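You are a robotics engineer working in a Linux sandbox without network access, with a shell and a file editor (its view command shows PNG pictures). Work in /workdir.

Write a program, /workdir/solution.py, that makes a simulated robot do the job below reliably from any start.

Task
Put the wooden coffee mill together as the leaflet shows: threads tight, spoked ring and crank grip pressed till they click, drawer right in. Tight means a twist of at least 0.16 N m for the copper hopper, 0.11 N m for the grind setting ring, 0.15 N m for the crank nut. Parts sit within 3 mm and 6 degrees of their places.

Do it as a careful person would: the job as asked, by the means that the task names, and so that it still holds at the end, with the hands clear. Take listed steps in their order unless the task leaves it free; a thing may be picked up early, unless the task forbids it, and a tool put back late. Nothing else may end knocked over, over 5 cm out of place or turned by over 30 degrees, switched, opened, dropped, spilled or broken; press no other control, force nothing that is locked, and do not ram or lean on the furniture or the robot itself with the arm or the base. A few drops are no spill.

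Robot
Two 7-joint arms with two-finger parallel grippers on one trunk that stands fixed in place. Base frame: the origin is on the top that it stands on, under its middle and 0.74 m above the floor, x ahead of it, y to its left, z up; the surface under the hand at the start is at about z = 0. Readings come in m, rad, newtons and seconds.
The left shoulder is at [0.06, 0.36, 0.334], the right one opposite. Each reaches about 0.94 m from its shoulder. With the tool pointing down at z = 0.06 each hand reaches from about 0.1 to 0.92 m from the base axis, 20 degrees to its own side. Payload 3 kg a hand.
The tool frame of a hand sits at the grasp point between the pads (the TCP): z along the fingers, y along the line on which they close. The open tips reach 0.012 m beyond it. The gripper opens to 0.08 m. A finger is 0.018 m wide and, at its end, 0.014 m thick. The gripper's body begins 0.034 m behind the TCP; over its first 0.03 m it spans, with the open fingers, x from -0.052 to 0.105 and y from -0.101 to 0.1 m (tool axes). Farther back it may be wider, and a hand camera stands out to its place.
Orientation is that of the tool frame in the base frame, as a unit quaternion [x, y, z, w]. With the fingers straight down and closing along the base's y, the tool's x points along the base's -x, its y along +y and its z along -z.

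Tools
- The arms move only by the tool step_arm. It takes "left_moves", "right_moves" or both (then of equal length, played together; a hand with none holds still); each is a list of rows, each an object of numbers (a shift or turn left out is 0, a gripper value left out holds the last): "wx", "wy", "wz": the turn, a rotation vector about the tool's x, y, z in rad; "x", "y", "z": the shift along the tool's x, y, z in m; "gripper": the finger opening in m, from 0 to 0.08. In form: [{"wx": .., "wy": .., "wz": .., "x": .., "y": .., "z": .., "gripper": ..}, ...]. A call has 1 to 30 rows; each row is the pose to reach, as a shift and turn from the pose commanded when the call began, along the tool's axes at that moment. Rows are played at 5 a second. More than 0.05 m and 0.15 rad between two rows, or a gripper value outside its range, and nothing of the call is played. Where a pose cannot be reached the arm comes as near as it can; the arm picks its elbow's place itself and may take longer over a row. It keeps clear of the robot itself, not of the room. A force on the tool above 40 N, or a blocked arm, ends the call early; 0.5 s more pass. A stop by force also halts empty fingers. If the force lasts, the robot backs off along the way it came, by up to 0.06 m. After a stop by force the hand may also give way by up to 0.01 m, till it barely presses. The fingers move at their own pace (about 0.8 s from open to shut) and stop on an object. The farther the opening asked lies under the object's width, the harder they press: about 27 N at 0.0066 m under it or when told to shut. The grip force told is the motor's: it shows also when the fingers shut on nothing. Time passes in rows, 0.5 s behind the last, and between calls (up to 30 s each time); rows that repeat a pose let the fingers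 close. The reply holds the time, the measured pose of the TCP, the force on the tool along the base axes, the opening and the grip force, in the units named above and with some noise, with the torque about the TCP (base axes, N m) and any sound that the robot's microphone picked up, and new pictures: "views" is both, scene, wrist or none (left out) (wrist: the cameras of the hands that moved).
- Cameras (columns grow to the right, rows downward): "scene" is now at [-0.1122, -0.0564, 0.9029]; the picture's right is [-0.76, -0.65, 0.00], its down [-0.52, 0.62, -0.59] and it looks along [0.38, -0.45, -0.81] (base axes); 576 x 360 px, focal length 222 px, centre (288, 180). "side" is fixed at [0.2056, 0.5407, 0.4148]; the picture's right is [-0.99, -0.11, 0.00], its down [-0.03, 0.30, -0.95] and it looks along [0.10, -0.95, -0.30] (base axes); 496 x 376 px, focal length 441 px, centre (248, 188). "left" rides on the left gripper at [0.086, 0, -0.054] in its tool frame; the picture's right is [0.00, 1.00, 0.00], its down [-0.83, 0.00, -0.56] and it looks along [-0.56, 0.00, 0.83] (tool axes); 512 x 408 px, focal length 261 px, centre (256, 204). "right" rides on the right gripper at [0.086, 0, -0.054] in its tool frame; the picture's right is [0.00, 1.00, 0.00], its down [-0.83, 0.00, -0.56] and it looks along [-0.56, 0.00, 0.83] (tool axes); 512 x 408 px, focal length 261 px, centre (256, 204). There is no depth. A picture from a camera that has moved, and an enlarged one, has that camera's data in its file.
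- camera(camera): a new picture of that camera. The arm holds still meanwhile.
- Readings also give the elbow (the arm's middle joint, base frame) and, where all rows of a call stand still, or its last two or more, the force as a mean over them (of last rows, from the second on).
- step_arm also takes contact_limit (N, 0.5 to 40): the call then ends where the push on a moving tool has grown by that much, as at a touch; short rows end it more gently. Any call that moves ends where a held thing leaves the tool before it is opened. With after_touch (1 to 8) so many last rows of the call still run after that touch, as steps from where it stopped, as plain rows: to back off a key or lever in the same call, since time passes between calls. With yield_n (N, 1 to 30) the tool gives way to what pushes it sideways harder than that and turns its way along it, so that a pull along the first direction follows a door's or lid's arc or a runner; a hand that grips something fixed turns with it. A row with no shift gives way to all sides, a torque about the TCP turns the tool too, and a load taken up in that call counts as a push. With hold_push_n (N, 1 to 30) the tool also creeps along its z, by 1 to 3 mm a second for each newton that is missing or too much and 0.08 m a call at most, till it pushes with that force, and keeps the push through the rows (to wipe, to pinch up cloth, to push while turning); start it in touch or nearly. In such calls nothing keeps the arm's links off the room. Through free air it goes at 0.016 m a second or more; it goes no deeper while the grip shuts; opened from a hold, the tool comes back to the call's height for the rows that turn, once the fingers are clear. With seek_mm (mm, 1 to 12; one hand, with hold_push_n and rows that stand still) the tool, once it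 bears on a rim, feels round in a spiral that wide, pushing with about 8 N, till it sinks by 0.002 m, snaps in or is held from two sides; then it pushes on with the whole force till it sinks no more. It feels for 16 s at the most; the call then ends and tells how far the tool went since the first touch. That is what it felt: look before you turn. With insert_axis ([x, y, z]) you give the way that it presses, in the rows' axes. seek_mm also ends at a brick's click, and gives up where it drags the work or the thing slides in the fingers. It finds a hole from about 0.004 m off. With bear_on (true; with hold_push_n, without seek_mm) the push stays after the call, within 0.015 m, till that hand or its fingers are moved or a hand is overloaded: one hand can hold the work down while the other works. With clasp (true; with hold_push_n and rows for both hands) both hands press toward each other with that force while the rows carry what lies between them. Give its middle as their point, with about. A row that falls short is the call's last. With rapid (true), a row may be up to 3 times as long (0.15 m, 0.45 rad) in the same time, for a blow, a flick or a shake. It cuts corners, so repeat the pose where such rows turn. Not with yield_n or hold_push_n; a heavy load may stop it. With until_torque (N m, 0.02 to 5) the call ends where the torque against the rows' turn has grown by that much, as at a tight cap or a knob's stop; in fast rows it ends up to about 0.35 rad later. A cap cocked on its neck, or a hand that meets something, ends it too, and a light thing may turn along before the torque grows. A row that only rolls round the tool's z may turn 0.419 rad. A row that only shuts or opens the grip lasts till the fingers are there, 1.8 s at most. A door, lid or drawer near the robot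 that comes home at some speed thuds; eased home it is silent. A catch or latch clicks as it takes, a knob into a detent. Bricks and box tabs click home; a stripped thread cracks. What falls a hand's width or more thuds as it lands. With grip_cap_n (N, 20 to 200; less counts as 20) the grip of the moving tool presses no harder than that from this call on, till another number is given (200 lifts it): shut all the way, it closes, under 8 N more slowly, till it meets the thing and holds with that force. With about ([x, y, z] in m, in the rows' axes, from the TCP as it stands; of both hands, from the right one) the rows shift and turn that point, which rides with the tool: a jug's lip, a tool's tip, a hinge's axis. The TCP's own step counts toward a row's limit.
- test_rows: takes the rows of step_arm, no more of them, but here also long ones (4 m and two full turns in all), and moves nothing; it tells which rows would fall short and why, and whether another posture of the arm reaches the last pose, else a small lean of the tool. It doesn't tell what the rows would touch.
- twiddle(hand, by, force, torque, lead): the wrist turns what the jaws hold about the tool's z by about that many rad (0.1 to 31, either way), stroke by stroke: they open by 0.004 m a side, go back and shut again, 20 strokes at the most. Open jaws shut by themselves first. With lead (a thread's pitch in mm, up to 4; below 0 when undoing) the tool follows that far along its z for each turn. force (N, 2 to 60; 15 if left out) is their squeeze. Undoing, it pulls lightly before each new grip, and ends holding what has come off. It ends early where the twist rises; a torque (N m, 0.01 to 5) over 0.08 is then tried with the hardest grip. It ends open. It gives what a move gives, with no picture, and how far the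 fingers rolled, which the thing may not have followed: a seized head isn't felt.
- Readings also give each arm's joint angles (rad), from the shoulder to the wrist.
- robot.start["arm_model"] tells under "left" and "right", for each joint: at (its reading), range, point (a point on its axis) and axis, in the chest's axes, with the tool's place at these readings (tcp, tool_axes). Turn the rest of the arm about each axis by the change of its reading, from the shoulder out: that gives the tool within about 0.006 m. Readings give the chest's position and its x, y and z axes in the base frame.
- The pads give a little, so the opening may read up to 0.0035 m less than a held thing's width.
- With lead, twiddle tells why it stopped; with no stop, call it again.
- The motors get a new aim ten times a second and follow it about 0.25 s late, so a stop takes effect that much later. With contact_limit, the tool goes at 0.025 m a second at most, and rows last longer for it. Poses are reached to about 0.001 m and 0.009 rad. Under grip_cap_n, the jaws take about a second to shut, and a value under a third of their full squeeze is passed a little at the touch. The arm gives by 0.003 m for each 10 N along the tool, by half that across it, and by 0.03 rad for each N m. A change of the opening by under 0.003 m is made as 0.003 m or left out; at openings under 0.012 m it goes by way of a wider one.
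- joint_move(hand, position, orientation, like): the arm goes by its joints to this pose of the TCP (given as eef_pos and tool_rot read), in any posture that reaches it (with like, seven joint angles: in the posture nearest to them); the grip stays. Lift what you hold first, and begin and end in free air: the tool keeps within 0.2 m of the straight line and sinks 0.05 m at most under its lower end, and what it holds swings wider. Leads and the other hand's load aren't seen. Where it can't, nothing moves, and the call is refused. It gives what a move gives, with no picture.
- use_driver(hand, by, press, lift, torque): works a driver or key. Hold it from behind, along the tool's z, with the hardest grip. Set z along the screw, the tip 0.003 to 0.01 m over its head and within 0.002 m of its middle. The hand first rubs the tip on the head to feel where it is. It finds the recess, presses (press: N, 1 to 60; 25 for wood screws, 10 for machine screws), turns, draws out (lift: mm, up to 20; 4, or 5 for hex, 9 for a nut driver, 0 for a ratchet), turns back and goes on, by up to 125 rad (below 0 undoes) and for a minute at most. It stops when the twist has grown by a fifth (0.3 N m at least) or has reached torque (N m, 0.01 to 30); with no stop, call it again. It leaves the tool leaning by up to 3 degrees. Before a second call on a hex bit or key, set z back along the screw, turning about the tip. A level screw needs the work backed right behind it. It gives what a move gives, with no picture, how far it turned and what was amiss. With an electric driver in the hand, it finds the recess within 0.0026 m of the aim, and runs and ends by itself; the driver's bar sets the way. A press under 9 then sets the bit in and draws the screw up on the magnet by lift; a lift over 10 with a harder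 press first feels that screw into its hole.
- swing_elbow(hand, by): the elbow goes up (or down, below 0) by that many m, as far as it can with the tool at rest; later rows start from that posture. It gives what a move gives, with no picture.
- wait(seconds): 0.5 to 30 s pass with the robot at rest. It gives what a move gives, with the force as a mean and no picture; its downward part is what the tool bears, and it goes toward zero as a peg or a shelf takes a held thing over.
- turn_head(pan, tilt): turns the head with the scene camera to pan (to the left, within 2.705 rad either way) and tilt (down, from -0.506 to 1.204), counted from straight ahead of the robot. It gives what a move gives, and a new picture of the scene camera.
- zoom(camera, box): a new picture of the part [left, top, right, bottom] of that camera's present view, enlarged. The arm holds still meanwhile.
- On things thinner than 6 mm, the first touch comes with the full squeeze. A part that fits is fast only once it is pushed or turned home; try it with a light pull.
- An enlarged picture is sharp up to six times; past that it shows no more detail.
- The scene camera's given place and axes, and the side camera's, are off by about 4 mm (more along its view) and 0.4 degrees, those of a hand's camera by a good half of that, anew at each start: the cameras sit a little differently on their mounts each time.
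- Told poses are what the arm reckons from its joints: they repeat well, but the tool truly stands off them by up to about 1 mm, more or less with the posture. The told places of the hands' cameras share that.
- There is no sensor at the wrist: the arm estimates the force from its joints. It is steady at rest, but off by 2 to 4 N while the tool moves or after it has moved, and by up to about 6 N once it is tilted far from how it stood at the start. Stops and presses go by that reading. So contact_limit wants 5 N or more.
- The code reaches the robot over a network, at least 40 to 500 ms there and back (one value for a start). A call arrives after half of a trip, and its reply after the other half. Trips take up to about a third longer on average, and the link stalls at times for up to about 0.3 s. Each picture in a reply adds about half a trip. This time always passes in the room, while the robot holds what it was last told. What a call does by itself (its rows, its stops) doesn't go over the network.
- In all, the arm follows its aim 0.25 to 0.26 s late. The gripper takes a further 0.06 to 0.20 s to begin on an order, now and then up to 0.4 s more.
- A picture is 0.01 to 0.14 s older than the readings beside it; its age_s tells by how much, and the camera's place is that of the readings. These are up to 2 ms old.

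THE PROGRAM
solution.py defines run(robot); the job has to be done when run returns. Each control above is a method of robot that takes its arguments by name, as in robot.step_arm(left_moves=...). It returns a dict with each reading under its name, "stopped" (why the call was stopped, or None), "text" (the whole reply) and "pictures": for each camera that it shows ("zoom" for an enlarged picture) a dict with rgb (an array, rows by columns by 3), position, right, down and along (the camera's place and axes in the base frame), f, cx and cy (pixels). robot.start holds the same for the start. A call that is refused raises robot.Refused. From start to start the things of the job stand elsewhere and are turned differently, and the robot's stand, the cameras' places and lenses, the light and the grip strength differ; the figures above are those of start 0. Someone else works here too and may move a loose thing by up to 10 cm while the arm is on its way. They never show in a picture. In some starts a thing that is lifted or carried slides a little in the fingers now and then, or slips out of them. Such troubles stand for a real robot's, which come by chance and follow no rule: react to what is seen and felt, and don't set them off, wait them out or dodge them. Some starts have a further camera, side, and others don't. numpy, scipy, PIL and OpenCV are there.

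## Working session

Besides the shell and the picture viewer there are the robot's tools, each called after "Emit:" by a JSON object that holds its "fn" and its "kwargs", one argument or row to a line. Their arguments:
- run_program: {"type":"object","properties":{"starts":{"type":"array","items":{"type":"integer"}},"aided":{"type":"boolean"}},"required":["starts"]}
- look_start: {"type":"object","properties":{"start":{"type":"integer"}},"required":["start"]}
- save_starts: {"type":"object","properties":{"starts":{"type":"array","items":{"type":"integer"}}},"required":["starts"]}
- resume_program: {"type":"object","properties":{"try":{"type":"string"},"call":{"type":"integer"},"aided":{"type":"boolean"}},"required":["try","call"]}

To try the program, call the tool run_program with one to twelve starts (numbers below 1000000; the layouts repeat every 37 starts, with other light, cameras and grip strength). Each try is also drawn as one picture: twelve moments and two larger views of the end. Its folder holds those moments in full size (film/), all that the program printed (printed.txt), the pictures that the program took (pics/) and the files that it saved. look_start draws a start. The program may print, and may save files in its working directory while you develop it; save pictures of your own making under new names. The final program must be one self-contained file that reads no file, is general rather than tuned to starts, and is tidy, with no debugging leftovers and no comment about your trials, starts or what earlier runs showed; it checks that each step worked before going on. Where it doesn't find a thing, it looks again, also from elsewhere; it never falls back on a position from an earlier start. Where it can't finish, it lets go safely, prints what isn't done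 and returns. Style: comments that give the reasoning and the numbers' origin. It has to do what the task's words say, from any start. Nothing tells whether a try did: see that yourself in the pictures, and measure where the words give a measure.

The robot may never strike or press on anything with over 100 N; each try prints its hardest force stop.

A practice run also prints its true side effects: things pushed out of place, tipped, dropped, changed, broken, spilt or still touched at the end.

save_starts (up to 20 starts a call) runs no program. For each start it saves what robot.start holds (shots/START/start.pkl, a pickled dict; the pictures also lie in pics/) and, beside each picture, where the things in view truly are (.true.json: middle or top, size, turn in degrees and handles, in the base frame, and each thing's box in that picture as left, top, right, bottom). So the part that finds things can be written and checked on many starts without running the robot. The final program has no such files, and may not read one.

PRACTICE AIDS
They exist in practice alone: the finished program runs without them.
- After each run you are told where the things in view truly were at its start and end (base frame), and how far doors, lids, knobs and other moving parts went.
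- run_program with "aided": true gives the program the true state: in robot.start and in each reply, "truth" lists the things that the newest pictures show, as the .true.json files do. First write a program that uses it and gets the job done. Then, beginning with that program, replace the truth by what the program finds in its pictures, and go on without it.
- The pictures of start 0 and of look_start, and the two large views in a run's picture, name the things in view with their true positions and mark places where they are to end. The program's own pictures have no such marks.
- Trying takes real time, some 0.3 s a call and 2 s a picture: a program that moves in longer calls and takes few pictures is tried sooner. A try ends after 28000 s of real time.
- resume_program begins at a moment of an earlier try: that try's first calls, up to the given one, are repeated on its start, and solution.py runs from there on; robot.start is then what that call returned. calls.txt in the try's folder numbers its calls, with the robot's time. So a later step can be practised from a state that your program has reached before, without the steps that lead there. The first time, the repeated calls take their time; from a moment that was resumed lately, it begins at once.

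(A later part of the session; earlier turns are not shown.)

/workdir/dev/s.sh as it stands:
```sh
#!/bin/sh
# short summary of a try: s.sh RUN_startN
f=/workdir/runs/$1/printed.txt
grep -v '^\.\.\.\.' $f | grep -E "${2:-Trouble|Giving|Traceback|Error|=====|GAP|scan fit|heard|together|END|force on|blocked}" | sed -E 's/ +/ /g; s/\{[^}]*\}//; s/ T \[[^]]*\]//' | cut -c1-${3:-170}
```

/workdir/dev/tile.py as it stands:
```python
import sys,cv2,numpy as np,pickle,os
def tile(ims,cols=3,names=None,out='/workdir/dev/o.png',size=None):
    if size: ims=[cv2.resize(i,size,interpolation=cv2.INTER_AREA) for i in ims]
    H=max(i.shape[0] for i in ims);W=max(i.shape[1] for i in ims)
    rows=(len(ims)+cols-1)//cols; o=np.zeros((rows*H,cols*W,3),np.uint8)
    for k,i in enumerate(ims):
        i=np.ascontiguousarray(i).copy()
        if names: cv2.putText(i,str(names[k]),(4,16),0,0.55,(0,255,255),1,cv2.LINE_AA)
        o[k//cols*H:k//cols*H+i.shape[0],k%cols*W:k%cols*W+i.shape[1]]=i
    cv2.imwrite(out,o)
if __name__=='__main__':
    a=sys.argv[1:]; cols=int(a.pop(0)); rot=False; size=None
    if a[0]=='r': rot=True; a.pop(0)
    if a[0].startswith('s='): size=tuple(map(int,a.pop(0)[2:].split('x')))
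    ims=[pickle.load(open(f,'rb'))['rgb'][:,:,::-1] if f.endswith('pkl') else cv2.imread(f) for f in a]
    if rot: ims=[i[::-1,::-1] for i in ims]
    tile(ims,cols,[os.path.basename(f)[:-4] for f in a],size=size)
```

```bash
cd /workdir; cat dev/src/30_arm.py
```

```text
# --------------------------------------------------------------------------------------
# The arms. The controller knows nothing of the room, and a wall stands beside the right
# arm, so every move is first played through on a model made of balls.
# --------------------------------------------------------------------------------------
# Points on the seven joint axes and the TCP with all joints at zero, from the shoulder:
# robot.start["arm_model"] turned back to zero. Joints 1, 3, 5, 7 turn about z, the rest
# about y; the left arm counts its z joints the other way round.
JOINT_POINTS = np.array([[0, 0, 0], [0, 0, 0], [0, 0, .316], [.0825, 0, .316], [0, 0, .7],
                         [0, 0, .7], [-.088, 0, .807], [-.088, 0, .907]])


def both_sides(balls):
    """The balls (x, y, z, radius, ...) and their mirror images in y."""
    return balls + [(x, -y, *rest) for x, y, *rest in balls if y]


# (x, y, z, radius, joint that carries it), in the same zero posture.
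LINK_BALLS = np.array(both_sides([
    (0, .065, 0, .065, 0), (0, 0, .09, .068, 1), (0, 0, .16, .064, 1), (0, 0, .23, .064, 2),
    (.045, .03, .28, .06, 2), (.0825, .052, .316, .062, 2), (.04, .03, .365, .06, 3),
    (0, 0, .41, .062, 3), (0, 0, .47, .06, 4), (0, .04, .53, .052, 4), (0, .07, .59, .044, 4),
    (0, .075, .645, .044, 4), (0, .072, .7, .058, 4), (0, 0, .7, .058, 5),
    (-.045, .03, .7, .052, 5), (-.088, .02, .675, .054, 5), (-.088, 0, .725, .05, 5)]))
UPPER_ARM, WRIST = LINK_BALLS[:, 4] < 2, LINK_BALLS[:, 4] > 3
# What the controller keeps the hands out of round an arm's base, as found with test_rows: a post
# and a foot, from under the shoulder with y towards the robot's middle. These radii are 8 mm
# less, since a posture is planned with 10 mm to spare.
BASE_BALLS = np.array([(.005, .006, z, .09) for z in np.linspace(.01, .25, 9)] + [(-.069, .021, .075, .112)])
# The gripper in its tool frame, outlined in side views: flange, body, a box on its -x
# side, and the camera on its stalk.
HAND_BALLS = np.array(both_sides(
    [(0, 0, -.135, .048), (0, .065, -.118, .032), (0, .085, -.095, .022)]
    + [(0, y, -.054, .021) for y in np.linspace(0, .084, 8)]
    + [(0, y, -.08, .03) for y in np.linspace(0, .075, 4)]
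    + [(-.037, .008, -.056, .019), (-.037, .008, -.074, .019), (.045, 0, -.092, .01),
       (.063, 0, -.083, .01), (.094, .005, -.067, .021)]))
# A finger, with y counted from its pad's face.
FINGER_BALLS = np.array([(x, .007, z, .0068) for x in (-.0035, .0035) for z in (.0055, -.003)]
                        + [(0, .014, -.014, .01), (0, .017, -.026, .011)])
FINGER_TIP = 0.012
OPEN = 0.08

ROW_SHIFT, ROW_TURN, MAX_ROWS = 0.04, 0.13, 30   # a little under what step_arm allows
JOINT_MARGIN = 0.06      # nearer to a limit the controller starts to swing the elbow out
# One arm waits with its hand high in front of its shoulder while the other works.
REST = np.array([0, -0.9, 0, 2.2, 0, 1.3, 0])
TRAVEL_GAP = 0.02        # room kept round arm and load on the way
LOAD_CEILING = 0.33      # no part has to be carried higher to get over the shaft


class Arm:
    def __init__(self, cell, side):
        self.cell, self.side = cell, side
        model = cell.robot.start["arm_model"][side]
        self.shoulder = np.array(model["point"][0]) + cell.robot.start["chest position"]
        self.sign = np.where(np.arange(7) % 2, 1, np.sign(model["axis"][0][2]))
        self.low, self.high = np.array(model["range"]).T
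        self.base = BASE_BALLS * (1, -np.sign(self.shoulder[1]), 1, 1) + (*self.shoulder[:2], 0, 0)
        self.command = self.tool
        self.load = None          # the Thing in the fingers
        self.in_hand = None       # its pose in the tool frame
        self.hold = None          # how it was taken
        self.grasp = None         # the way by which it was taken
        self.way_in = []          # the first two poses of the straight way that the hand is on
        self.random = np.random.default_rng(0)

    # ---- readings ----
    def reading(self, name):
        return np.array(self.cell.reply[f"{self.side}_{name}"])

    @property
    def joints(self):
        return self.reading("joint angles")

    @property
    def tool(self):
        return pose(self.reading("eef_pos"), Rotation.from_quat(self.reading("tool_rot")).as_matrix())

    @property
    def width(self):
        return float(self.reading("width"))

    @property
    def other(self):
        return next(arm for arm in self.cell.arms if arm is not self)

    # ---- kinematics ----
    def frames(self, joints):
        """Rotations and places of the seven joints and the tool, for an array of postures."""
        angles = np.asarray(joints) * self.sign
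        rot, place = np.eye(3), np.broadcast_to(self.shoulder, angles.shape[:-1] + (3,))
        rots, places = [], []
        for k in range(7):
            rot = rot @ turn(1 if k % 2 else 2, angles[..., k])
            rots.append(rot)
            places.append(place)
            place = place + rot @ (JOINT_POINTS[k + 1] - JOINT_POINTS[k])
        return np.stack(rots + [rot], -3), np.stack(places + [place], -2)

    def tool_at(self, joints):
        rots, places = self.frames(joints)
        return pose(places[7], rots[7])

    def slack(self, joints):
        """How far the joint nearest to a limit is from it."""
        return np.minimum(joints - self.low, self.high - joints).min(-1)

    def postures(self, tool, count=120):
        """All postures that reach a pose, sampled along the last joint (closed form)."""
        q7 = np.linspace(self.low[6], self.high[6], count) * self.sign[6]
        rot6 = tool[:3, :3] @ turn(2, -q7)
        wrist = tool[:3, 3] - self.shoulder - rot6 @ (JOINT_POINTS[7] - JOINT_POINTS[5])
        upper, fore = JOINT_POINTS[3], JOINT_POINTS[5] - JOINT_POINTS[3]
        bend = (norm(wrist) ** 2 - upper @ upper - fore @ fore) / (2 * norm(upper) * norm(fore))
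        q7, rot6, wrist, bend = (a[abs(bend) < 1] for a in (q7, rot6, wrist, bend))
        q4 = np.arccos(bend) + np.arctan2(upper[0], upper[2]) - np.arctan2(fore[0], fore[2])
        # The line from shoulder to wrist, as forearm and wrist see it, gives joints 5 and 6.
        seen4 = turn(1, -q4) @ upper + fore
        seen6 = np.einsum("nji,nj->ni", rot6, wrist)
        ratio = seen4[:, 2] / np.hypot(seen6[:, 0], seen6[:, 2])
        found = []
        for flip6, flip2 in itertools.product((1, -1), repeat=2):
            q6 = flip6 * np.arccos(np.clip(ratio, -1, 1)) - np.arctan2(seen6[:, 0], seen6[:, 2])
            seen5 = np.einsum("nij,nj->ni", turn(1, q6), seen6)
            q5 = np.arctan2(seen4[:, 1], seen4[:, 0]) - np.arctan2(seen5[:, 1], seen5[:, 0])
            rot3 = rot6 @ turn(1, -q6) @ turn(2, -q5) @ turn(1, -q4)
            q1 = np.arctan2(flip2 * rot3[:, 1, 2], flip2 * rot3[:, 0, 2])
            q2 = flip2 * np.arccos(np.clip(rot3[:, 2, 2], -1, 1))
            q3 = np.arctan2(flip2 * rot3[:, 2, 1], -flip2 * rot3[:, 2, 0])
            middle6 = (self.low[5] + self.high[5]) / 2
            joints = np.c_[q1, q2, q3, q4, wrap(q5), wrap(q6 - middle6) + middle6, q7]
            found.append((joints * self.sign)[abs(ratio) < 1])
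        joints = np.vstack(found)
        return joints[self.slack(joints) > JOINT_MARGIN]

    def follow(self, joints, tools):
        """The postures that step_arm goes through: it takes the smallest joint steps.

        Works on several first postures at once. Gives (poses, postures, 7), and for each
        first posture whether the way stays reachable and off the joint limits."""
        joints, way = np.atleast_2d(joints), []
        good = np.ones(len(joints), bool)
        for tool in tools:
            before = joints
            for _ in range(2):
                rots, places = self.frames(joints)
                axes = np.where((np.arange(7) % 2)[:, None], rots[:, :7, :, 1], rots[:, :7, :, 2])
                jacobian = np.concatenate([np.cross(axes, places[:, 7:] - places[:, :7]), axes], 2)
                jacobian *= self.sign[:, None]
                spin = np.cross(rots[:, 7], tool[:3, :3], axisa=1, axisb=0).sum(1) / 2
                error = np.c_[tool[:3, 3] - places[:, 7], spin]
                gram = jacobian.transpose(0, 2, 1) @ jacobian + 1e-5 * np.eye(6)
                joints = joints + (jacobian @ np.linalg.solve(gram, error[..., None]))[..., 0]
            good &= (norm(error) < 0.004) & (abs(joints - before).max(1) < 0.25)
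            good &= self.slack(joints) > JOINT_MARGIN / 2
            way.append(joints)
        return np.array(way), good

    # ---- room ----
    def hand_balls(self, opening, loaded=True):
        fingers = FINGER_BALLS + (0, opening / 2, 0, 0)
        balls = [HAND_BALLS, fingers, fingers * (1, -1, 1, 1)]
        if loaded and self.load is not None:
            own = self.load.model.balls
            balls.append(np.c_[carry(self.in_hand, own[:, :3]), own[:, 3]])
        return np.vstack(balls)

    def balls(self, joints, hand):
        """Centres of the link balls and of the hand's balls for an array of postures."""
        rots, places = self.frames(joints)
        owner = LINK_BALLS[:, 4].astype(int)
        links = places[..., owner, :] + np.einsum("...nij,nj->...ni", rots[..., owner, :, :],
                                                  LINK_BALLS[:, :3] - JOINT_POINTS[owner])
        return links, places[..., 7:, :] + hand[:, :3] @ np.swapaxes(rots[..., 7, :, :], -1, -2)

    def link_gap(self, joints, blocks, other_joints, opening):
        """Room between the links and the obstacles, and between the hand and the robot."""
        hand, bare = self.hand_balls(opening), self.hand_balls(opening, loaded=False)
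        links, tips = self.balls(joints, hand)
        radii = LINK_BALLS[:, 3]
        gap = (blocks.distance(links[..., ~UPPER_ARM, :]) - radii[~UPPER_ARM]).min(-1)
        far_hand, bases = self.other.hand_balls(OPEN), np.vstack([self.base, self.other.base])
        # The controller takes the camera and the wrist for slimmer than these balls are.
        pairs = [(tips, hand[:, 3], links[..., UPPER_ARM, :], radii[UPPER_ARM]),
                 (links[..., WRIST, :], radii[WRIST] - 0.018, links[..., UPPER_ARM, :], radii[UPPER_ARM]),
                 (tips[..., :len(bare), :], bare[:, 3] - 0.013 * (bare[:, 0] > 0.04), bases[:, :3], bases[:, 3]),
                 (np.concatenate([links, tips], -2), np.r_[radii, hand[:, 3]],
                  np.vstack(self.other.balls(other_joints, far_hand)), np.r_[radii, far_hand[:, 3]])]
        for mine, my_radii, theirs, their_radii in pairs:
            square = ((mine ** 2).sum(-1)[..., :, None] + (theirs ** 2).sum(-1)[..., None, :]
                      - 2 * mine @ np.swapaxes(theirs, -1, -2))
            apart = np.sqrt(np.maximum(square, 0)) - my_radii[:, None] - their_radii
            gap = np.minimum(gap, apart.min((-1, -2)))
        return gap

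    def travel_gaps(self, joints, blocks):
        """Room round the links, round the hand, above the height of loose parts, and under a load's ceiling."""
        hand = self.hand_balls(self.width)
        tips = self.balls(joints, hand)[1]
        return np.stack([self.link_gap(joints, blocks, self.other.joints, self.width),
                         (blocks.distance(tips) - hand[:, 3]).min(-1),
                         (tips[..., 2] - hand[:, 3]).min(-1) - self.cell.floor + TRAVEL_GAP,
                         (LOAD_CEILING if self.load else 2) - tips[..., -1, 2] + TRAVEL_GAP], -1)

    # ---- straight moves ----
    def play(self, tools, opening=None, **options):
        """Plays poses as step_arm rows; opening is one value or one for each pose."""
        rows = []
        for tool, gap in zip(tools, np.broadcast_to(opening, len(tools))):
            step = inverse(self.command) @ tool
            values = np.r_[step[:3, 3], rotvec_of(step[:3, :3])].round(6)
            rows.append(dict(zip(("x", "y", "z", "wx", "wy", "wz"), values.tolist())))
            if gap is not None:
                rows[-1]["gripper"] = float(np.clip(gap, 0, OPEN))
        reply = self.cell.call("step_arm", **{f"{self.side}_moves": rows}, **options)
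        self.expect(tools[-1], reply["stopped"])
        return reply

    def expect(self, command, stopped=False):
        """Keeps track of the commanded pose, from which rows count.

        Each move lands up to half a millimetre off at random; counting from the reading
        instead would add the last move's error to the next."""
        error = inverse(command) @ self.tool
        self.command = command.copy()
        if stopped or norm(error[:3, 3]) > 4 * MM:
            self.command[:3, 3] = self.tool[:3, 3]
        if norm(rotvec_of(error[:3, :3])) > 0.02:
            self.command[:3, :3] = self.tool[:3, :3]
        if self.load and (self.width < self.hold.width - 5 * MM or "left the tool" in self.cell.reply["text"]):
            thing, self.load = self.load, None
            thing.lose(self.tool[:3, 3])
            raise Trouble(f"the {thing} slipped out of the fingers")

    def line(self, tool, step=ROW_SHIFT, opening=None, **options):
        """Goes straight to a pose; tells whether it got there without a stop."""
        tools = between(self.command, tool, step, ROW_TURN)
        return not any(self.play(tools[k:k + MAX_ROWS], opening, **options)["stopped"]
                       for k in range(0, len(tools), MAX_ROWS))

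    def rise(self, height, step=ROW_SHIFT):
        return self.line(shifted(self.command, height * UP), step)

    def short_of(self, tool, distance):
        """The pose that lies so far before a pose, on the straight way that the hand is on."""
        return shifted(tool, distance * unit((self.way_in[0] - self.way_in[1])[:3, 3]))

    def back_off(self):
        """Draws the hand back as far as where its straight way began."""
        if len(self.way_in) == 2:
            left = (self.way_in[0] - self.command)[:3, 3] @ self.short_of(np.eye(4), 1)[:3, 3]
            if left > 2 * MM:
                self.line(self.short_of(self.command, left), 0.015)

    def fingers(self, opening, **options):
        return self.play([self.command], opening, **options)

    def putting(self, point, place):
        """The command that brings a point of the load to a place without turning the tool.

        The tool's turn is a little off, too, but stays as it is while none is asked for."""
        return pose(place - self.tool[:3, :3] @ carry(self.in_hand, point), self.command[:3, :3])

    # ---- travel ----
    def route(self, goal, blocks):
        """Postures between which straight joint moves keep clear, or None."""
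        start = self.joints
        ends = np.array([start, goal])
        end_gaps = self.travel_gaps(ends, blocks) - 0.002

        def free_part(a, b):
            way = np.linspace(a, b, int(abs(b - a).max() / 0.04) + 2)
            # A move may begin or end nearer to things than it should pass them.
            wanted = (end_gaps + 0.03 * norm(way[:, None] - ends)[..., None]).min(1)
            short = self.travel_gaps(way, blocks) < np.minimum(wanted, TRAVEL_GAP)
            blocked = np.flatnonzero(short.any(1))
            return (True, b) if not len(blocked) else (False, way[max(blocked[0] - 3, 0)])

        def raised(joints):
            tool = self.tool_at(joints)
            for height in (0.05, 0.1, 0.16):
                way, good = self.follow(joints, between(tool, shifted(tool, height * UP), 0.02, 1))
                if good[0]:
                    yield [way[-1, 0]]

        def tool_path(way):
            places = self.frames(np.linspace(way[:-1], way[1:], 8))[1][..., 7, :]
            return norm(np.diff(places, axis=0)).sum()

        # Mostly the straight way will do, or one that begins or ends with a lift.
        simple = [[start] + first + last + [goal]
                  for first, last in itertools.product([[], *raised(start)], [[], *raised(goal)])]
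        for way in sorted(simple, key=tool_path):
            if all(free_part(a, b)[0] for a, b in zip(way, way[1:])):
                return way[1:]
        found = list(filter(None, (self.grown_route(start, goal, free_part) for _ in range(3))))
        return min(found, key=tool_path)[1:] if found else None

    def grown_route(self, start, goal, free_part):
        """Grows random trees of free moves from both ends till they meet."""
        trees = [[(start, None)], [(goal, None)]]
        for attempt in range(600):
            spread = 0.3 + attempt / 300
            aim = start + (goal - start) * self.random.random() + self.random.normal(0, spread, 7)
            aim = np.clip(aim, self.low + 0.16, self.high - 0.16)
            tips = {}
            for k in (attempt % 2, 1 - attempt % 2):
                near = min(trees[k], key=lambda node: norm(node[0] - aim))
                met, aim = free_part(near[0], aim)
                tips[k] = (aim, near)
                if norm(aim - near[0]) > 0.1:
                    trees[k].append(tips[k])
            if met:
                break
        else:
            return None
        halves = [[], []]
        for k, node in tips.items():
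            while node:
                halves[k].append(node[0])
                node = node[1]
        way = halves[0][::-1] + halves[1][1:]
        for _ in range(40):      # cut corners
            if len(way) > 2:
                k = self.random.integers(1, len(way) - 1)
                nearer = (way[k - 1] + way[k + 1]) / 2
                nearer = nearer + (way[k] - nearer) * self.random.uniform(0.3, 0.9)
                if free_part(way[k - 1], way[k + 1])[0]:
                    del way[k]
                elif free_part(way[k - 1], nearer)[0] and free_part(nearer, way[k + 1])[0]:
                    way[k] = nearer
        return way

    def joint_line(self, goal):
        """A straight move in the joints, in pieces that joint_move takes as they are."""
        start = self.joints
        places = self.frames(np.linspace(start, goal, 15))[1][:, 7]
        bulge = norm(places - np.linspace(places[0], places[-1], 15)).max()
        if bulge > 0.12 or places[:, 2].min() < min(places[0, 2], places[-1, 2]) - 0.03:
            return self.joint_line((start + goal) / 2) and self.joint_line(goal)
        tool = self.tool_at(goal)
        try:
            reply = self.cell.call("joint_move", hand=self.side, position=tool[:3, 3].tolist(),
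                                   orientation=Rotation.from_matrix(tool[:3, :3]).as_quat().tolist(),
                                   like=goal.tolist())
        except self.cell.robot.Refused:
            if abs(goal - start).max() > 0.3:
                return self.joint_line((start + goal) / 2) and self.joint_line(goal)
            # Over so short a way the elbow stays near its planned place with rows as well.
            return self.line(tool) and norm(self.tool[:3, 3] - tool[:3, 3]) < 4 * MM
        self.expect(tool, reply["stopped"])
        return not reply["stopped"]

    def travel(self, goal):
        """Goes to a posture through free air."""
        way = self.route(goal, self.cell.blocks())
        if way is None:
            raise Trouble(f"no free way for the {self.side} arm")
        self.way_in = []
        for joints in way:
            if not self.joint_line(joints):
                raise Trouble(f"the {self.side} arm was stopped on its way")

    def park(self):
        if abs(self.joints - REST).max() > 0.1:
            self.travel(REST)

    def strain(self, joints):
        """A cost for postures: near a limit, twisted, or with the elbow hanging out."""
        near_limit = np.maximum(0.3 - np.minimum(joints - self.low, self.high - joints), 0)
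        elbow = self.frames(joints)[1][..., 3, 2]
        return (8 * (near_limit ** 2).sum(-1) / 0.3 + 0.25 * abs(joints[..., [0, 2, 4]]).sum(-1)
                + 6 * np.maximum(0.52 - elbow, 0))

    def best_posture(self, tools, opening, blocks, other_joints):
        """The cheapest posture at the first pose from which step_arm can go through the rest.

        Gives (cost, posture), or None."""
        # The last pose is mostly the hardest to reach, so the search runs backwards from it.
        joints = self.postures(tools[-1])
        if len(joints):
            joints = joints[self.link_gap(joints, blocks, other_joints, opening) > TRAVEL_GAP / 2]
        if not len(joints):
            return None
        joints = joints[np.argsort(self.strain(joints))][:60]
        joints = joints[::1 + len(joints) // 16]
        way, good = self.follow(joints, along(tools[::-1], 0.015, 0.1))
        if not good.any():
            return None
        way = way[:, good]
        gap = self.link_gap(way[::-3], blocks, other_joints, opening).min(0)
        cost = (self.strain(way).max(0) + 0.25 * norm(way[-1] - self.joints)
                + 30 * np.maximum(0.04 - gap, 0))
        cost[gap < TRAVEL_GAP / 2] = np.inf
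        best = np.argmin(cost)
        return (cost[best], way[-1, best]) if np.isfinite(cost[best]) else None
```

```bash
cd /workdir; ls runs/042_start20/pics | grep -E '^(47[0-9]|48[0-9]|5[0-2][0-9])_' | grep png | tr '\n' ' '; python3 - <<'E'
import glob,json,re
fs=sorted(glob.glob('runs/042_start20/pics/*_left.png'))
print(fs[-8:])
E
```

```text
484_zoom.png 519_zoom.png 520_zoom.png 523_zoom.png 524_zoom.png ['runs/042_start20/pics/000_left.png', 'runs/042_start20/pics/538_left.png', 'runs/042_start20/pics/547_left.png', 'runs/042_start20/pics/583_left.png', 'runs/042_start20/pics/592_left.png', 'runs/042_start20/pics/628_left.png', 'runs/042_start20/pics/637_left.png', 'runs/042_start20/pics/670_left.png']
```

```bash
cd /workdir; python3 dev/tile.py 2 runs/042_start20/pics/537_scene.png runs/042_start20/pics/538_left.png runs/042_start20/fit073_c474.jpg runs/042_start20/pics/583_left.png
```

```text
(no output)
```

View /workdir/dev/o.png

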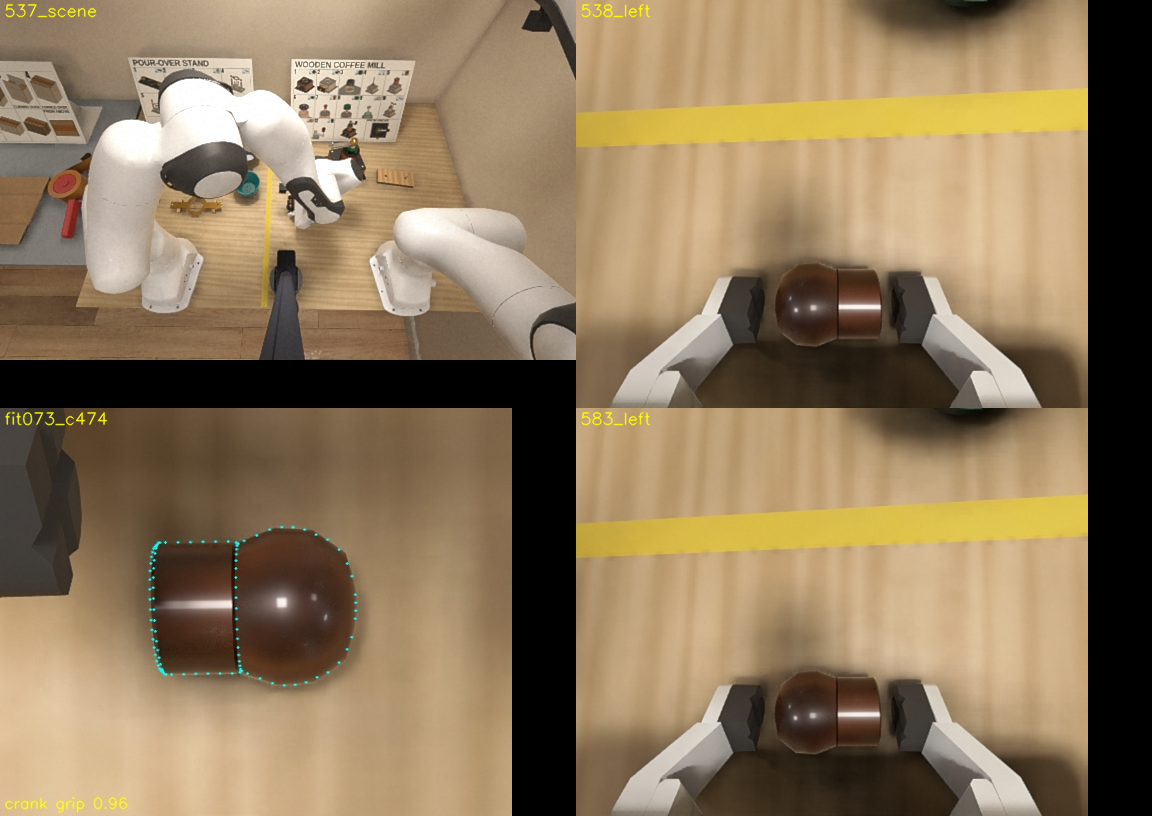

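```bash
cd /workdir; ls runs/042_start30 | grep -v '^fit' ; ls runs | tail -22 | tr '\n' ' '; grep -l "pop" runs/*/printed.txt; for f in $(grep -l "pop" runs/*/printed.txt); do echo "== $f"; grep -E "pop|snap|click|passed its limit" $f | sed -E 's/ +/ /g' | cut -c1-230 | head -8; done
```

```text
calls.txt
film
film.png
pics
printed.txt
solution.py
037_start20 037_start22 037_start24 037_start5 037_start7 037_start8 038_start8 039_start3 040_start13 041_start13 042_start0 042_start13 042_start16 042_start19 042_start20 042_start22 042_start26 042_start30 042_start31 042_start5 042_start7 042_start8 runs/023_start3/printed.txt
runs/030_start21/printed.txt
runs/030_start28/printed.txt
runs/034_start21/printed.txt
runs/034_start3/printed.txt
runs/037_start8/printed.txt
runs/042_start30/printed.txt
runs/042_start7/printed.txt
== runs/023_start3/printed.txt
[212] step_arm r {'contact_limit': 30} [ 422.5 -131.9 147.8] F [-5.3, -2.8, 19.9] T [-0.2, -0.57, 0.47] w 21.6 | heard: snap
[333] step_arm r {'hold_push_n': 8, 'seek_mm': 3, 'insert_axis': [-0.0129, -0.0038, 0.9999]} [ 425.2 -132.7 191.3] F [-3.6, -2.4, 7.1] T [-0.24, 0.17, 0.21] w 23.2 | the right tool went since the first touch: [-0.0002, 0.0022, -0.
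== runs/030_start21/printed.txt
[186] step_arm r {'contact_limit': 30} [ 392.3 -104. 146.8] F [-4.9, -4.0, 16.4] T [0.29, 0.0, -0.14] w 21.2 | heard: snap
[394] step_arm l {'contact_limit': 7.0} [ 391.5 -173.2 207.6] F [1.0, 2.0, 1.1] T [-0.3, 0.16, -0.07] w 27.4 | heard: pop / stopped in row 9 (left hand): touch
[425] step_arm l {'contact_limit': 30} [ 393.3 -177.7 216.8] F [0.5, -0.5, 13.0] T [-0.13, 0.12, 0.01] w 14.4 | heard: snap
== runs/030_start28/printed.txt
[200] step_arm r {'contact_limit': 30} [ 393.9 -117.8 147.1] F [-1.4, 0.8, 17.5] T [-0.05, 0.27, 0.17] w 21.6 | heard: snap
[237] step_arm r {'contact_limit': 7.0} [ 392.2 -117.5 157.4] F [0.0, 0.8, -0.1] T [0.02, -0.05, -0.02] w 37.4 | heard: pop / stopped in row 15 (right hand): touch
[239] twiddle r {'by': 31, 'force': 15, 'torque': 0.2, 'lead': 1.5} [ 392.4 -118.8 152.4] F [0.3, -0.4, -1.7] T [0.15, 0.09, 0.17] w 57.6 | heard: snap / fingers rolled: 16.232 / strokes: 6
== runs/034_start21/printed.txt
[247] step_arm r {'contact_limit': 30} [ 390.3 -100.4 146.6] F [-6.8, -8.3, 28.4] T [-0.22, 0.03, -0.02] w 22.0 | heard: snap
[417] step_arm l {} [395. -96.2 210.7] F [-0.2, 0.8, -1.5] T [-0.1, 0.08, -0.1] w 18.4 | heard: pop
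[552] step_arm r {'grip_cap_n': 24} [378.6 -26.6 184.6] F [-3.1, -1.2, 0.5] T [-0.1, 0.33, -0.01] w 46.8 | heard: snap
[591] popped [('body', -91.0, 0, 0.0), ('hopper', -43.0, 0, 0.07), ('ring', 136.0, 0, 0.121), ('ring', 64.0, 0, 0.133), ('shaft', -14.0, 1, 0.058), ('crank', -93.0, 1, 0.161), ('nut', -32.0, 1, 0.172), ('grip', 50.0, 1, 0.171)]
 raise Trouble("no click was heard")
<run_path>.Trouble: no click was heard
== runs/034_start3/printed.txt
[280] step_arm l {'contact_limit': 30} [ 425.3 -133. 146.8] F [2.8, 4.8, 20.9] T [0.17, -0.12, 0.12] w 21.3 | heard: snap
[421] step_arm r {'contact_limit': 7.0} [ 429.4 -136.1 184.6] F [-3.9, -1.1, -1.8] T [0.1, -0.27, 0.19] w 17.8 | heard: pop / stopped in row 3 (right hand): touch
== runs/037_start8/printed.txt
[441] ===== snap_ring_in spoked ring t 822 real 1039
[567] step_arm r {} [ 420.8 -116.7 146.7] F [-5.9, -1.9, 21.1] T [-0.03, 0.13, -0.2] w 21.3 | heard: snap
[1128] step_arm l {'contact_limit': 7.0} [ 421.3 -123.8 175. ] F [-0.2, 3.8, 0.9] T [-0.03, 0.03, 0.14] w 37.4 | heard: pop / stopped in row 5 (left hand): touch
== runs/042_start30/printed.txt
[307] ===== snap_ring_in spoked ring t 905 real 1855
[331] step_arm r {} [418.9 -96.7 148.3] F [-0.5, 0.8, 0.3] T [0.24, 0.04, 0.12] w 21.5 | stopped in row 4 (right hand): the force on the tool passed its limit at 43 N (the readings are from after the stop); the commanded pose is n
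Trouble: no click was heard. Trying again.
[350] step_arm l {} [418.6 -97.8 151.8] F [-7.4, 6.8, 25.3] T [0.23, 0.23, 0.0] w 15.1 | heard: snap
[484] twiddle r {'by': 31, 'force': 15, 'torque': 0.25, 'lead': 0.8} [415.6 -96.4 186.9] F [-0.2, 0.0, 0.3] T [0.35, 0.06, 0.25] w 24.1 | heard: pop / fingers rolled: 0.768 / strokes: 3 / stopped: it has come off its thread and is
[519] step_arm r {} [417.2 -94.9 164.1] F [-1.9, -0.5, 4.8] T [0.19, 0.11, 0.22] w 31.3 | stopped in row 4 (right hand): the force on the tool passed its limit at 44 N (the readings are from after the stop); the commanded pose is 
[537] step_arm r {} [417.6 -95. 163.6] F [-2.4, 0.3, 4.0] T [0.01, -0.12, 0.29] w 31.3 | stopped in row 4 (right hand): the force on the tool passed its limit at 43 N (the readings are from after the stop); the commanded pose is n
[574] step_arm r {} [417.8 -94.5 163.8] F [-1.5, -0.4, 2.8] T [0.2, 0.04, 0.31] w 31.6 | stopped in row 4 (right hand): the force on the tool passed its limit at 42 N (the readings are from after the stop); the commanded pose is n
== runs/042_start7/printed.txt
[323] ===== snap_ring_in spoked ring t 856 real 1848
[345] step_arm l {} [ 374.7 -120.2 147.2] F [1.9, 4.7, 25.0] T [0.22, 0.61, -0.13] w 21.7 | heard: snap
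[644] step_arm r {} [ 375. -120.7 183.2] F [0.1, -3.5, -0.8] T [0.42, -0.16, 0.05] w 23.4 | heard: pop
[645] step_arm l {} [353.8 9.5 162.6] F [2.0, -3.0, 0.2] T [-0.07, -0.06, -0.25] w 0.0 | heard: snap
[702] step_arm l {'grip_cap_n': 24} [347.2 -53.1 184.7] F [0.8, -0.5, -1.2] T [0.41, -0.05, -0.06] w 46.7 | heard: snap
```

```bash
cd /workdir; grep -ho "heard: [^/]*" runs/*/printed.txt | sed 's/ *$//' | sort | uniq -c; ls runs/042_start30/pics | tail -5; ls runs/042_start30/film; sed -n '483,492p' runs/042_start30/calls.txt; grep -v '^\.\.\.\.' runs/042_start7/printed.txt | sed -n '/===== screw_on crank nut/,/===== put_on crank grip/p' | sed -E 's/ +/ /g' | cut -c1-260; sh dev/s.sh 042_start7 'Trouble|=====' | cut -c1-110
```

```text
      8 heard: pop
     34 heard: snap
      1 heard: thud
744_zoom.png
756_scene.json
756_scene.png
757_right.json
757_right.png
00_0s.png
01_79s.png
02_162s.png
03_315s.png
04_445s.png
05_673s.png
06_931s.png
07_1383s.png
08_1643s.png
09_1774s.png
10_1882s.png
11_2006s.png
483 1559.0 s twiddle
484 1581.1 s twiddle
485 1582.6 s step_arm
486 1584.1 s step_arm
487 1585.8 s step_arm
488 1588.8 s step_arm
489 1590.7 s step_arm
490 1595.8 s joint_move
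491 1597.3 s step_arm
492 1599.1 s step_arm
[590] ===== screw_on crank nut t 1481 real 2717
[590] plan crank nut right cost 0.8+0.2 w24 pitch 0 skew 0 in way [] uses [('r', 0.2)] 0.1s
[594] fit091 crank nut at [269.25 100.83 0.3 ] yaw 0.0 tilt 0.0 share 0.83 ERR [ 0.3 -0.2] along 0.2 side r
[598] step_arm r {} [269.6 101. 65.5] F [0.2, -1.6, -2.0] T [0.21, 0.08, -0.07] w 0.0 | stopped in row 4 (right hand): the held thing left the tool; the commanded pose is now the measured one
Trouble: the crank nut slipped out of the fingers. Trying again.
[610] scan fit092 left nut 0.86 | missing [] 3s
[610] plan crank nut right cost 1.4+0.6 w24 pitch 0 skew 0 in way [] uses [('r', 0.6)] 0.1s
[618] fit093 crank nut at [269.96 99.69 0.16] yaw 0.0 tilt 0.0 share 0.84 ERR [-0. -0.3] along -0.1 side r
[626] fit094 in hand moved [0.06 0.01 0.29] [ 0.05 -0.77 0. ] [0.9, 0.85, 0.85, 0.77]
[627] fit095 mill at [ 376.7 -120.52 -0.51] yaw -103.9 tilt 0.0 share 0.86 ERR [ 0.7 -0.5] along 0.8 side r
[628] fit096 burr shaft at [ 377.24 -120.68 57.49] yaw -103.9 tilt 0.0 share 0.76 ERR [ 1.2 -0.7] along 1.4 side r
[628] guide [ 0.54 -0.16 0. ]
[630] step_arm r {'contact_limit': 7.0} [ 377.4 -120.3 192.8] F [-1.3, -2.6, 1.0] T [0.32, -0.09, 0.0] w 23.2 | stopped in row 22 (right hand): touch
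[631] step_arm r {'contact_limit': 7.0} [ 377.4 -120.4 192.8] F [-1.1, -2.6, 1.0] T [0.36, -0.05, 0.02] w 23.2 | stopped in row 4 (right hand): touch
[631] landed crank nut [ -0.37 0.25 176.43]
[636] twiddle r {'by': 31, 'force': 15, 'torque': 0.25, 'lead': 0.8} [ 376. -119.8 189.8] F [-0.2, -1.4, -1.4] T [0.22, -0.12, -0.03] w 36.4 | fingers rolled: 16.406 / strokes: 6
[637] twiddle r {'by': 31, 'force': 15, 'torque': 0.25, 'lead': 0.8} [ 375.4 -119.8 187.5] F [-0.6, -0.3, -0.4] T [0.13, -0.19, -0.13] w 37.4 | fingers rolled: 16.406 / strokes: 6
[638] twiddle r {'by': 31, 'force': 15, 'torque': 0.25, 'lead': 0.8} [ 374.8 -120. 185.5] F [-0.3, -2.8, -0.8] T [0.36, -0.07, 0.0] w 37.2 | fingers rolled: 10.105 / strokes: 6 / stopped: the twist at the wrist rose to the torque asked for
[639] twiddle r {'by': 31, 'force': 15, 'torque': 0.25, 'lead': 0.8} [ 375.3 -120.7 183.7] F [-1.3, -3.8, -1.5] T [0.36, -0.1, -0.04] w 37.2 | fingers rolled: 2.635 / strokes: 5 / stopped: the twist at the wrist rose to the torque asked for
[640] twiddle r {'by': 31, 'force': 15, 'torque': 0.25, 'lead': 0.8} [ 375.7 -120.5 183.3] F [0.2, 0.3, -1.6] T [0.02, -0.01, 0.0] w 38.8 | fingers rolled: 0.855 / strokes: 2 / stopped: the twist at the wrist rose to the torque asked for
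[644] step_arm r {} [ 375. -120.7 183.2] F [0.1, -3.5, -0.8] T [0.42, -0.16, 0.05] w 23.4 | heard: pop
[645] step_arm l {} [353.8 9.5 162.6] F [2.0, -3.0, 0.2] T [-0.07, -0.06, -0.25] w 0.0 | heard: snap
[652] fit097 mill at [ 376.92 -120.2 -1.19] yaw -104.0 tilt 0.0 share 0.80 ERR [ 0.9 -0.2] along 0.9 side r
[653] fit098 crank at [ 376.61 -119.63 160.13] yaw 115.0 tilt 1.2 share 0.87 
[656] fit099 mill at [ 375.95 -119.71 -0.29] yaw -103.5 tilt 0.0 share 0.81 ERR [-0.1 0.3] along -0.1 side r
[657] fit100 crank nut at [ 375.94 -119.54 170.5 ] yaw -43.5 tilt 0.0 share 0.78 ERR [ 0.9 -0.5] along 0.9 side r
[657] GAP crank nut -0.2
[657] ===== put_on crank grip t 1831 real 3241
[0] ===== survey t 0 real 0
[42] ===== start_drawer drawer t 124 real 850
Trouble: the hand met something on its way to the drawer. Trying again.
Trouble: the drawer does not sit in the fingers as it was taken. Trying again.
[167] ===== push_drawer drawer t 472 real 1339
[186] ===== put_on ring burr t 514 real 1391
[229] ===== put_on burr shaft t 601 real 1502
[246] ===== screw_on copper hopper t 637 real 1550
[323] ===== snap_ring_in spoked ring t 856 real 1848
[347] ===== put_on bronze bush t 902 real 1899
[385] ===== screw_on grind setting ring t 984 real 2009
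[415] ===== put_on crank spacer t 1136 real 2183
[438] ===== put_on crank t 1184 real 2236
Trouble: the crank does not go down to its place. Trying again.
[590] ===== screw_on crank nut t 1481 real 2717
Trouble: the crank nut slipped out of the fingers. Trying again.
[657] ===== put_on crank grip t 1831 real 3241
[695] ===== press_grip crank grip t 1914 real 3335
[704] ===== aim_crank crank grip t 1941 real 3371
```

```bash
cd /workdir; grep -v '^\.\.\.\.' runs/042_start7/printed.txt | sed -n '/===== start_drawer/,/===== push_drawer/p' | sed -E 's/ +/ /g; s/\{[^}]*\}//; s/ T \[[^]]*\]//' | cut -c1-190; echo;  grep -v '^\.\.\.\.' runs/042_start7/printed.txt | sed -n '/===== put_on crank t/,/===== screw_on crank nut/p' | sed -E 's/ +/ /g; s/\{[^}]*\}//; s/ T \[[^]]*\]//; s/stopped in row//; s/\(right hand\)//' | grep -v 'touch' | cut -c1-150
```

```text
[42] ===== start_drawer drawer t 124 real 850
[42] plan drawer left cost 8.2+4.0 w4 pitch 0 skew 0 in way ['crank'] uses [('l', 3.6), ('l', 3.7), ('l', 3.9)] 8.3s
[42] move crank left cost 2.3+1.2 w18 pitch -20 skew 0 in way [] [ 0.23 -0.12] -> [0.2 0.07] 2.9s
[50] fit008 crank at [ 232.13 -124.16 -0.12] yaw -70.7 tilt 0.0 share 0.87 ERR [ 0. -1.1] along 1.1 side l
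[58] fit009 in hand moved [-0.12 0.07 0.27] [-0.08 0.02 0.03] [0.7, 0.71, 0.76, 0.75]
[60] step_arm l  [201.5 72.1 15.4] F [0.4, 1.2, 3.2] w 17.8 | stopped in row 12 (left hand): touch
[65] fit010 crank at [198.58 73.24 -0.12] yaw 159.8 tilt 0.0 share 0.90 ERR [-0.2 0.7] along 0.4 side l
[65] plan drawer left cost 5.5+1.2 w4 pitch 0 skew 0 in way [] uses [('l', 1.0), ('l', 1.7), ('l', 1.5)] 7.6s
[69] fit011 mill at [ 377.94 -121.26 -0.78] yaw -99.8 tilt 0.0 share 0.92 ERR [ 0.9 -1.3] along 1.1 side l
[73] fit012 drawer at [ 250.12 -295.18 -0.6 ] yaw -40.1 tilt 0.0 share 0.75 ERR [-2. -2.3] along 3.1 side l
[75] step_arm l  [ 211.9 -286.9 47.3] F [-1.0, -0.5, 1.3] w 17.5 | stopped in row 4 (left hand): touch
[76] step_arm l  [ 212.3 -286.4 47.3] F [0.4, 1.4, 2.9] w 17.4 | stopped in row 6 (left hand): touch
Trouble: the hand met something on its way to the drawer. Trying again.
[79] plan drawer left cost 5.0+1.3 w4 pitch 0 skew 0 in way [] uses [('l', 0.9), ('l', 1.2), ('l', 1.1)] 3.4s
[83] fit013 mill at [ 378.14 -121.04 -0.6 ] yaw -99.9 tilt 0.0 share 0.90 ERR [ 1.1 -1. ] along 1.3 side l
[87] fit014 drawer at [ 249.87 -295.35 -0.68] yaw -40.1 tilt 0.0 share 0.74 ERR [-2.3 -2.5] along 3.4 side l
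[95] fit015 in hand moved [0. 0. 0.] [0. 0. 0.] [0.33, 0.39, 0.43, 0.36]
Trouble: the drawer does not sit in the fingers as it was taken. Trying again.
[120] fit016 mill at [ 378.54 -119.89 0.14] yaw -99.6 tilt 0.0 share 0.97 ERR [1.5 0.1] along 1.5 side s
[120] scan fit017 None holde 0.89 drawe 0.86 shaft 0.80 hoppe 0.88 ring 0.84 crank 0.72 burr 0.73 ring 0.81 grip 0.72 t84 nut 0.85 bush 0.79 space 0.82 | missing ['crank grip', 'bronze bush'
[126] scan fit018 left grip 0.82 t84 bush 0.00 | missing ['bronze bush'] 9s
[130] scan fit019 left bush 0.87 | missing [] 6s
[130] plan drawer None uses [('l', 1.1), ('l', 1.3), ('l', 1.3)] 6.1s
[130] move drawer left cost 3.2+1.3 w74 pitch -15 skew 0 in way [] [ 0.27 -0.37] -> [ 0.29 -0.3 ] 6.6s
[133] fit020 drawer at [ 272.95 -369.86 -0.99] yaw -38.1 tilt 0.0 share 0.75 ERR [-1.2 -1. ] along 1.5 side l
[141] fit021 in hand moved [-0.65 0.06 0.37] [ 0.1 -0.46 0.18] [0.77, 0.76, 0.63, 0.59]
[147] fit022 drawer at [ 285.97 -290.09 -1.08] yaw -119.9 tilt 0.0 share 0.81 ERR [-1.2 1. ] along 1.5 side l
[147] plan drawer left cost 2.3+1.0 w74 pitch 15 skew 0 in way [] uses [('l', 1.0)] 0.3s
[151] fit023 mill at [ 377.96 -121.21 -0.79] yaw -100.0 tilt 0.0 share 0.92 ERR [ 1. -1.2] along 1.1 side l
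[154] fit024 drawer at [ 286.1 -290.22 -0.48] yaw -119.8 tilt 0.0 share 0.83 ERR [-1.1 0.9] along 1.4 side l
[162] fit025 in hand moved [-0.7 0.03 0.74] [ 0.17 -0.31 0.08] [0.86, 0.87, 0.74, 0.75]
[167] ===== push_drawer drawer t 472 real 1339

[438] ===== put_on crank t 1184 real 2236
[444] fit063 mill at [ 376.97 -120.51 -0.56] yaw -104.0 tilt 0.0 share 0.88 ERR [ 1. -0.5] along 1.0 side r
[445] square -14.0 pic 64
[445] plan crank right cost 1.7+0.7 w18 pitch 0 skew 0 in way [] uses [('r', 0.7)] 0.1s
[449] fit065 crank at [198.73 72.62 0.15] yaw 159.8 tilt 0.0 share 0.88 ERR [-0.1 0.1] along 0.1 side r
[457] fit066 in hand moved [0.17 0. 0.23] [0.11 0.15 0.24] [0.9, 0.9, 0.78, 0.76]
[458] fit067 mill at [ 374.84 -119.82 -0.92] yaw -104.1 tilt 0.0 share 0.85 ERR [-1.2 0.2] along 1.2 side r
[459] fit068 burr shaft at [ 374.74 -119.89 57.08] yaw -104.1 tilt 0.0 share 0.78 ERR [-1.3 0.1] along 1.3 side r
[459] guide [-0.1 -0.07 0. ]
[468] fit069 in hand moved [0.04 0.03 0. ] [-0.18 0.01 0. ] [0.9, 0.91, 0.8, 0.79]
[469] fit070 mill at [ 374.69 -119.76 -1.06] yaw -103.9 tilt 0.0 share 0.88 ERR [-1.3 0.2] along 1.3 side r
[470] fit071 burr shaft at [ 374.69 -119.87 56.94] yaw -103.9 tilt 0.0 share 0.76 ERR [-1.3 0.1] along 1.3 side r
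[470] guide [-0. -0.11 0. ]
[482] fit072 in hand moved [-0.03 -0.01 0.02] [ 0.01 -0. -0.05] [0.89, 0.92, 0.78, 0.78]
[483] fit073 mill at [ 374.73 -119.84 -1.15] yaw -104.0 tilt 0.0 share 0.88 ERR [-1.3 0.2] along 1.3 side r
[484] fit074 burr shaft at [ 374.65 -119.73 56.85] yaw -104.0 tilt 0.0 share 0.76 ERR [-1.3 0.3] along 1.4 side r
[484] guide [-0.08 0.12 0. ]
[502] fit075 in hand moved [-0.02 -0.09 0.03] [ 0.27 0.02 -0.07] [0.92, 0.92, 0.78, 0.76]
[503] fit076 mill at [ 374.39 -119.89 -0.92] yaw -104.1 tilt 0.0 share 0.87 ERR [-1.6 0.1] along 1.6 side r
[504] fit077 burr shaft at [ 374.39 -119.78 57.08] yaw -104.1 tilt 0.0 share 0.76 ERR [-1.6 0.2] along 1.6 side r
[504] guide [-0. 0.11 0. ]
[522] fit078 in hand moved [-0.21 0.05 -0.11] [0. 0.16 0.01] [0.92, 0.92, 0.85, 0.77]
[523] fit079 mill at [ 374.59 -119.2 -1.06] yaw -104.0 tilt 0.0 share 0.87 ERR [-1.4 0.8] along 1.6 side r
[524] fit080 burr shaft at [ 374.69 -119.08 56.94] yaw -104.0 tilt 0.0 share 0.76 ERR [-1.3 0.9] along 1.6 side r
[524] guide [0.11 0.12 0. ]
[536] fit081 in hand moved [ 0.18 -0.04 0.05] [-0.2 -0.04 -0.06] [0.91, 0.9, 0.77, 0.72]
[537] fit082 mill at [ 374.42 -119.82 -1.19] yaw -104.1 tilt 0.0 share 0.87 ERR [-1.6 0.2] along 1.6 side r
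[538] fit083 burr shaft at [ 374.39 -119.74 56.81] yaw -104.1 tilt 0.0 share 0.78 ERR [-1.6 0.3] along 1.6 side r
[538] guide [-0.03 0.08 0. ]
Trouble: the crank does not go down to its place. Trying again.
[563] scan fit084 left crank 0.79 | missing [] 1s
[569] fit085 mill at [ 377.02 -120.14 -0.75] yaw -103.8 tilt 0.0 share 0.88 ERR [ 1. -0.1] along 1.0 side r
[570] square -22.8 pic 86
[570] plan crank right cost 1.7+0.7 w18 pitch 0 skew 0 in way [] uses [('r', 0.7)] 0.1s
[574] fit087 crank at [197.85 72.35 -0.48] yaw 159.9 tilt 0.0 share 0.86 ERR [-1. 0.7] along 1.1 side r
[582] fit088 in hand moved [0.71 0.11 0.24] [-0.11 0.25 0.24] [0.88, 0.88, 0.75, 0.77]
[583] fit089 mill at [ 376.81 -120.43 -0.78] yaw -104.0 tilt 0.0 share 0.87 ERR [ 0.8 -0.4] along 0.9 side r
[584] fit090 burr shaft at [ 377.18 -120.17 57.22] yaw -104.0 tilt 0.0 share 0.81 ERR [ 1.2 -0.2] along 1.2 side r
[584] guide [0.37 0.25 0. ]
[588] landed crank [ -0.47 0.6 161.74]
[590] ===== screw_on crank nut t 1481 real 2717
```

```bash
cd /workdir; grep -v '^\.\.\.\.' runs/042_start7/printed.txt | sed -n '/===== put_on crank t/,/===== screw_on crank nut/p' | grep touch | sed -E 's/ +/ /g; s/\{[^}]*\}//; s/ T \[[^]]*\]//; s/stopped in row//; s/\(right hand\): touch//; s/step_arm r//; s/ w 1[0-9.]* \|//' | awk 'NR%2==0' | cut -c1-90 | head -40; cd runs/042_start7; python3 ../../dev/tile.py 4 fit012_c73.jpg fit014_c87.jpg fit015_c95.jpg fit020_c133.jpg fit064_c445.jpg fit066_c457.jpg fit068_c459.jpg fit086_c570.jpg; ls dev 2>/dev/null; cat ../../dev/tile.py
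```

```text
[462]   [ 374.6 -119.7 183.7] F [0.3, -2.1, 0.0]  5 
[465]   [ 374.2 -119.9 183.9] F [-0.8, -0.4, 1.2]  6 
[473]   [ 374.4 -119.2 183.9] F [-2.0, -2.2, -1.7]  5 
[476]   [ 374. -119.6 183.9] F [-0.9, -2.4, -0.6]  6 
[479]   [ 374.3 -120. 183.9] F [-2.8, -1.5, 0.6]  4 
[487]   [ 374.1 -119.5 183.8] F [-1.4, -1.1, -1.1]  5 
[490]   [ 374.5 -120.3 183.8] F [-0.3, -1.5, 1.2]  5 
[493]   [ 374.5 -118.9 183.8] F [-0.5, -0.5, -0.1]  5 
[496]   [ 373.6 -119.6 183.8] F [3.1, -3.6, 0.1]  6 
[499]   [ 374. -119.8 183.9] F [0.1, -2.9, 1.0]  6 
[507]   [ 374. -119.8 184. ] F [1.3, -0.2, -0.2]  6 
[510]   [ 373.9 -119.8 183.9] F [-0.5, -0.9, -0.8]  6 
[513]   [ 374.3 -119.6 184. ] F [-1.6, -1.7, 1.2]  6 
[516]   [ 373.6 -119.8 183.8] F [-0.9, -3.3, 0.4]  5 
[519]   [ 374.7 -119.9 183.9] F [-2.3, -2.6, -1.0]  6 
[527]   [ 374.3 -118.9 183.7] F [-0.9, -1.7, 0.3]  5 
[530]   [ 374.3 -119. 183.8] F [-0.1, -1.4, -0.4]  5 
[533]   [ 375. -119. 183.9] F [-2.2, -1.2, -0.5]  6 
[541]   [ 374.4 -119.4 183.7] F [-2.5, -2.1, 1.5]  6 
[544]   [ 373.7 -120. 184. ] F [-1.7, -2.1, 0.7]  6 
[547]   [ 374.5 -119.2 183.9] F [0.0, -1.3, 0.2]  5 
[588]   [ 377.7 -120.4 174.5] F [-0.9, -1.3, -0.6]  4 
import sys,cv2,numpy as np,pickle,os
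def tile(ims,cols=3,names=None,out='/workdir/dev/o.png',size=None):
    if size: ims=[cv2.resize(i,size,interpolation=cv2.INTER_AREA) for i in ims]
    H=max(i.shape[0] for i in ims);W=max(i.shape[1] for i in ims)
    rows=(len(ims)+cols-1)//cols; o=np.zeros((rows*H,cols*W,3),np.uint8)
    for k,i in enumerate(ims):
        i=np.ascontiguousarray(i).copy()
        if names: cv2.putText(i,str(names[k]),(4,16),0,0.55,(0,255,255),1,cv2.LINE_AA)
        o[k//cols*H:k//cols*H+i.shape[0],k%cols*W:k%cols*W+i.shape[1]]=i
    cv2.imwrite(out,o)
if __name__=='__main__':
    a=sys.argv[1:]; cols=int(a.pop(0)); rot=False; size=None
    if a[0]=='r': rot=True; a.pop(0)
    if a[0].startswith('s='): size=tuple(map(int,a.pop(0)[2:].split('x')))
    ims=[pickle.load(open(f,'rb'))['rgb'][:,:,::-1] if f.endswith('pkl') else cv2.imread(f) for f in a]
    if rot: ims=[i[::-1,::-1] for i in ims]
    tile(ims,cols,[os.path.basename(f)[:-4] for f in a],size=size)
```

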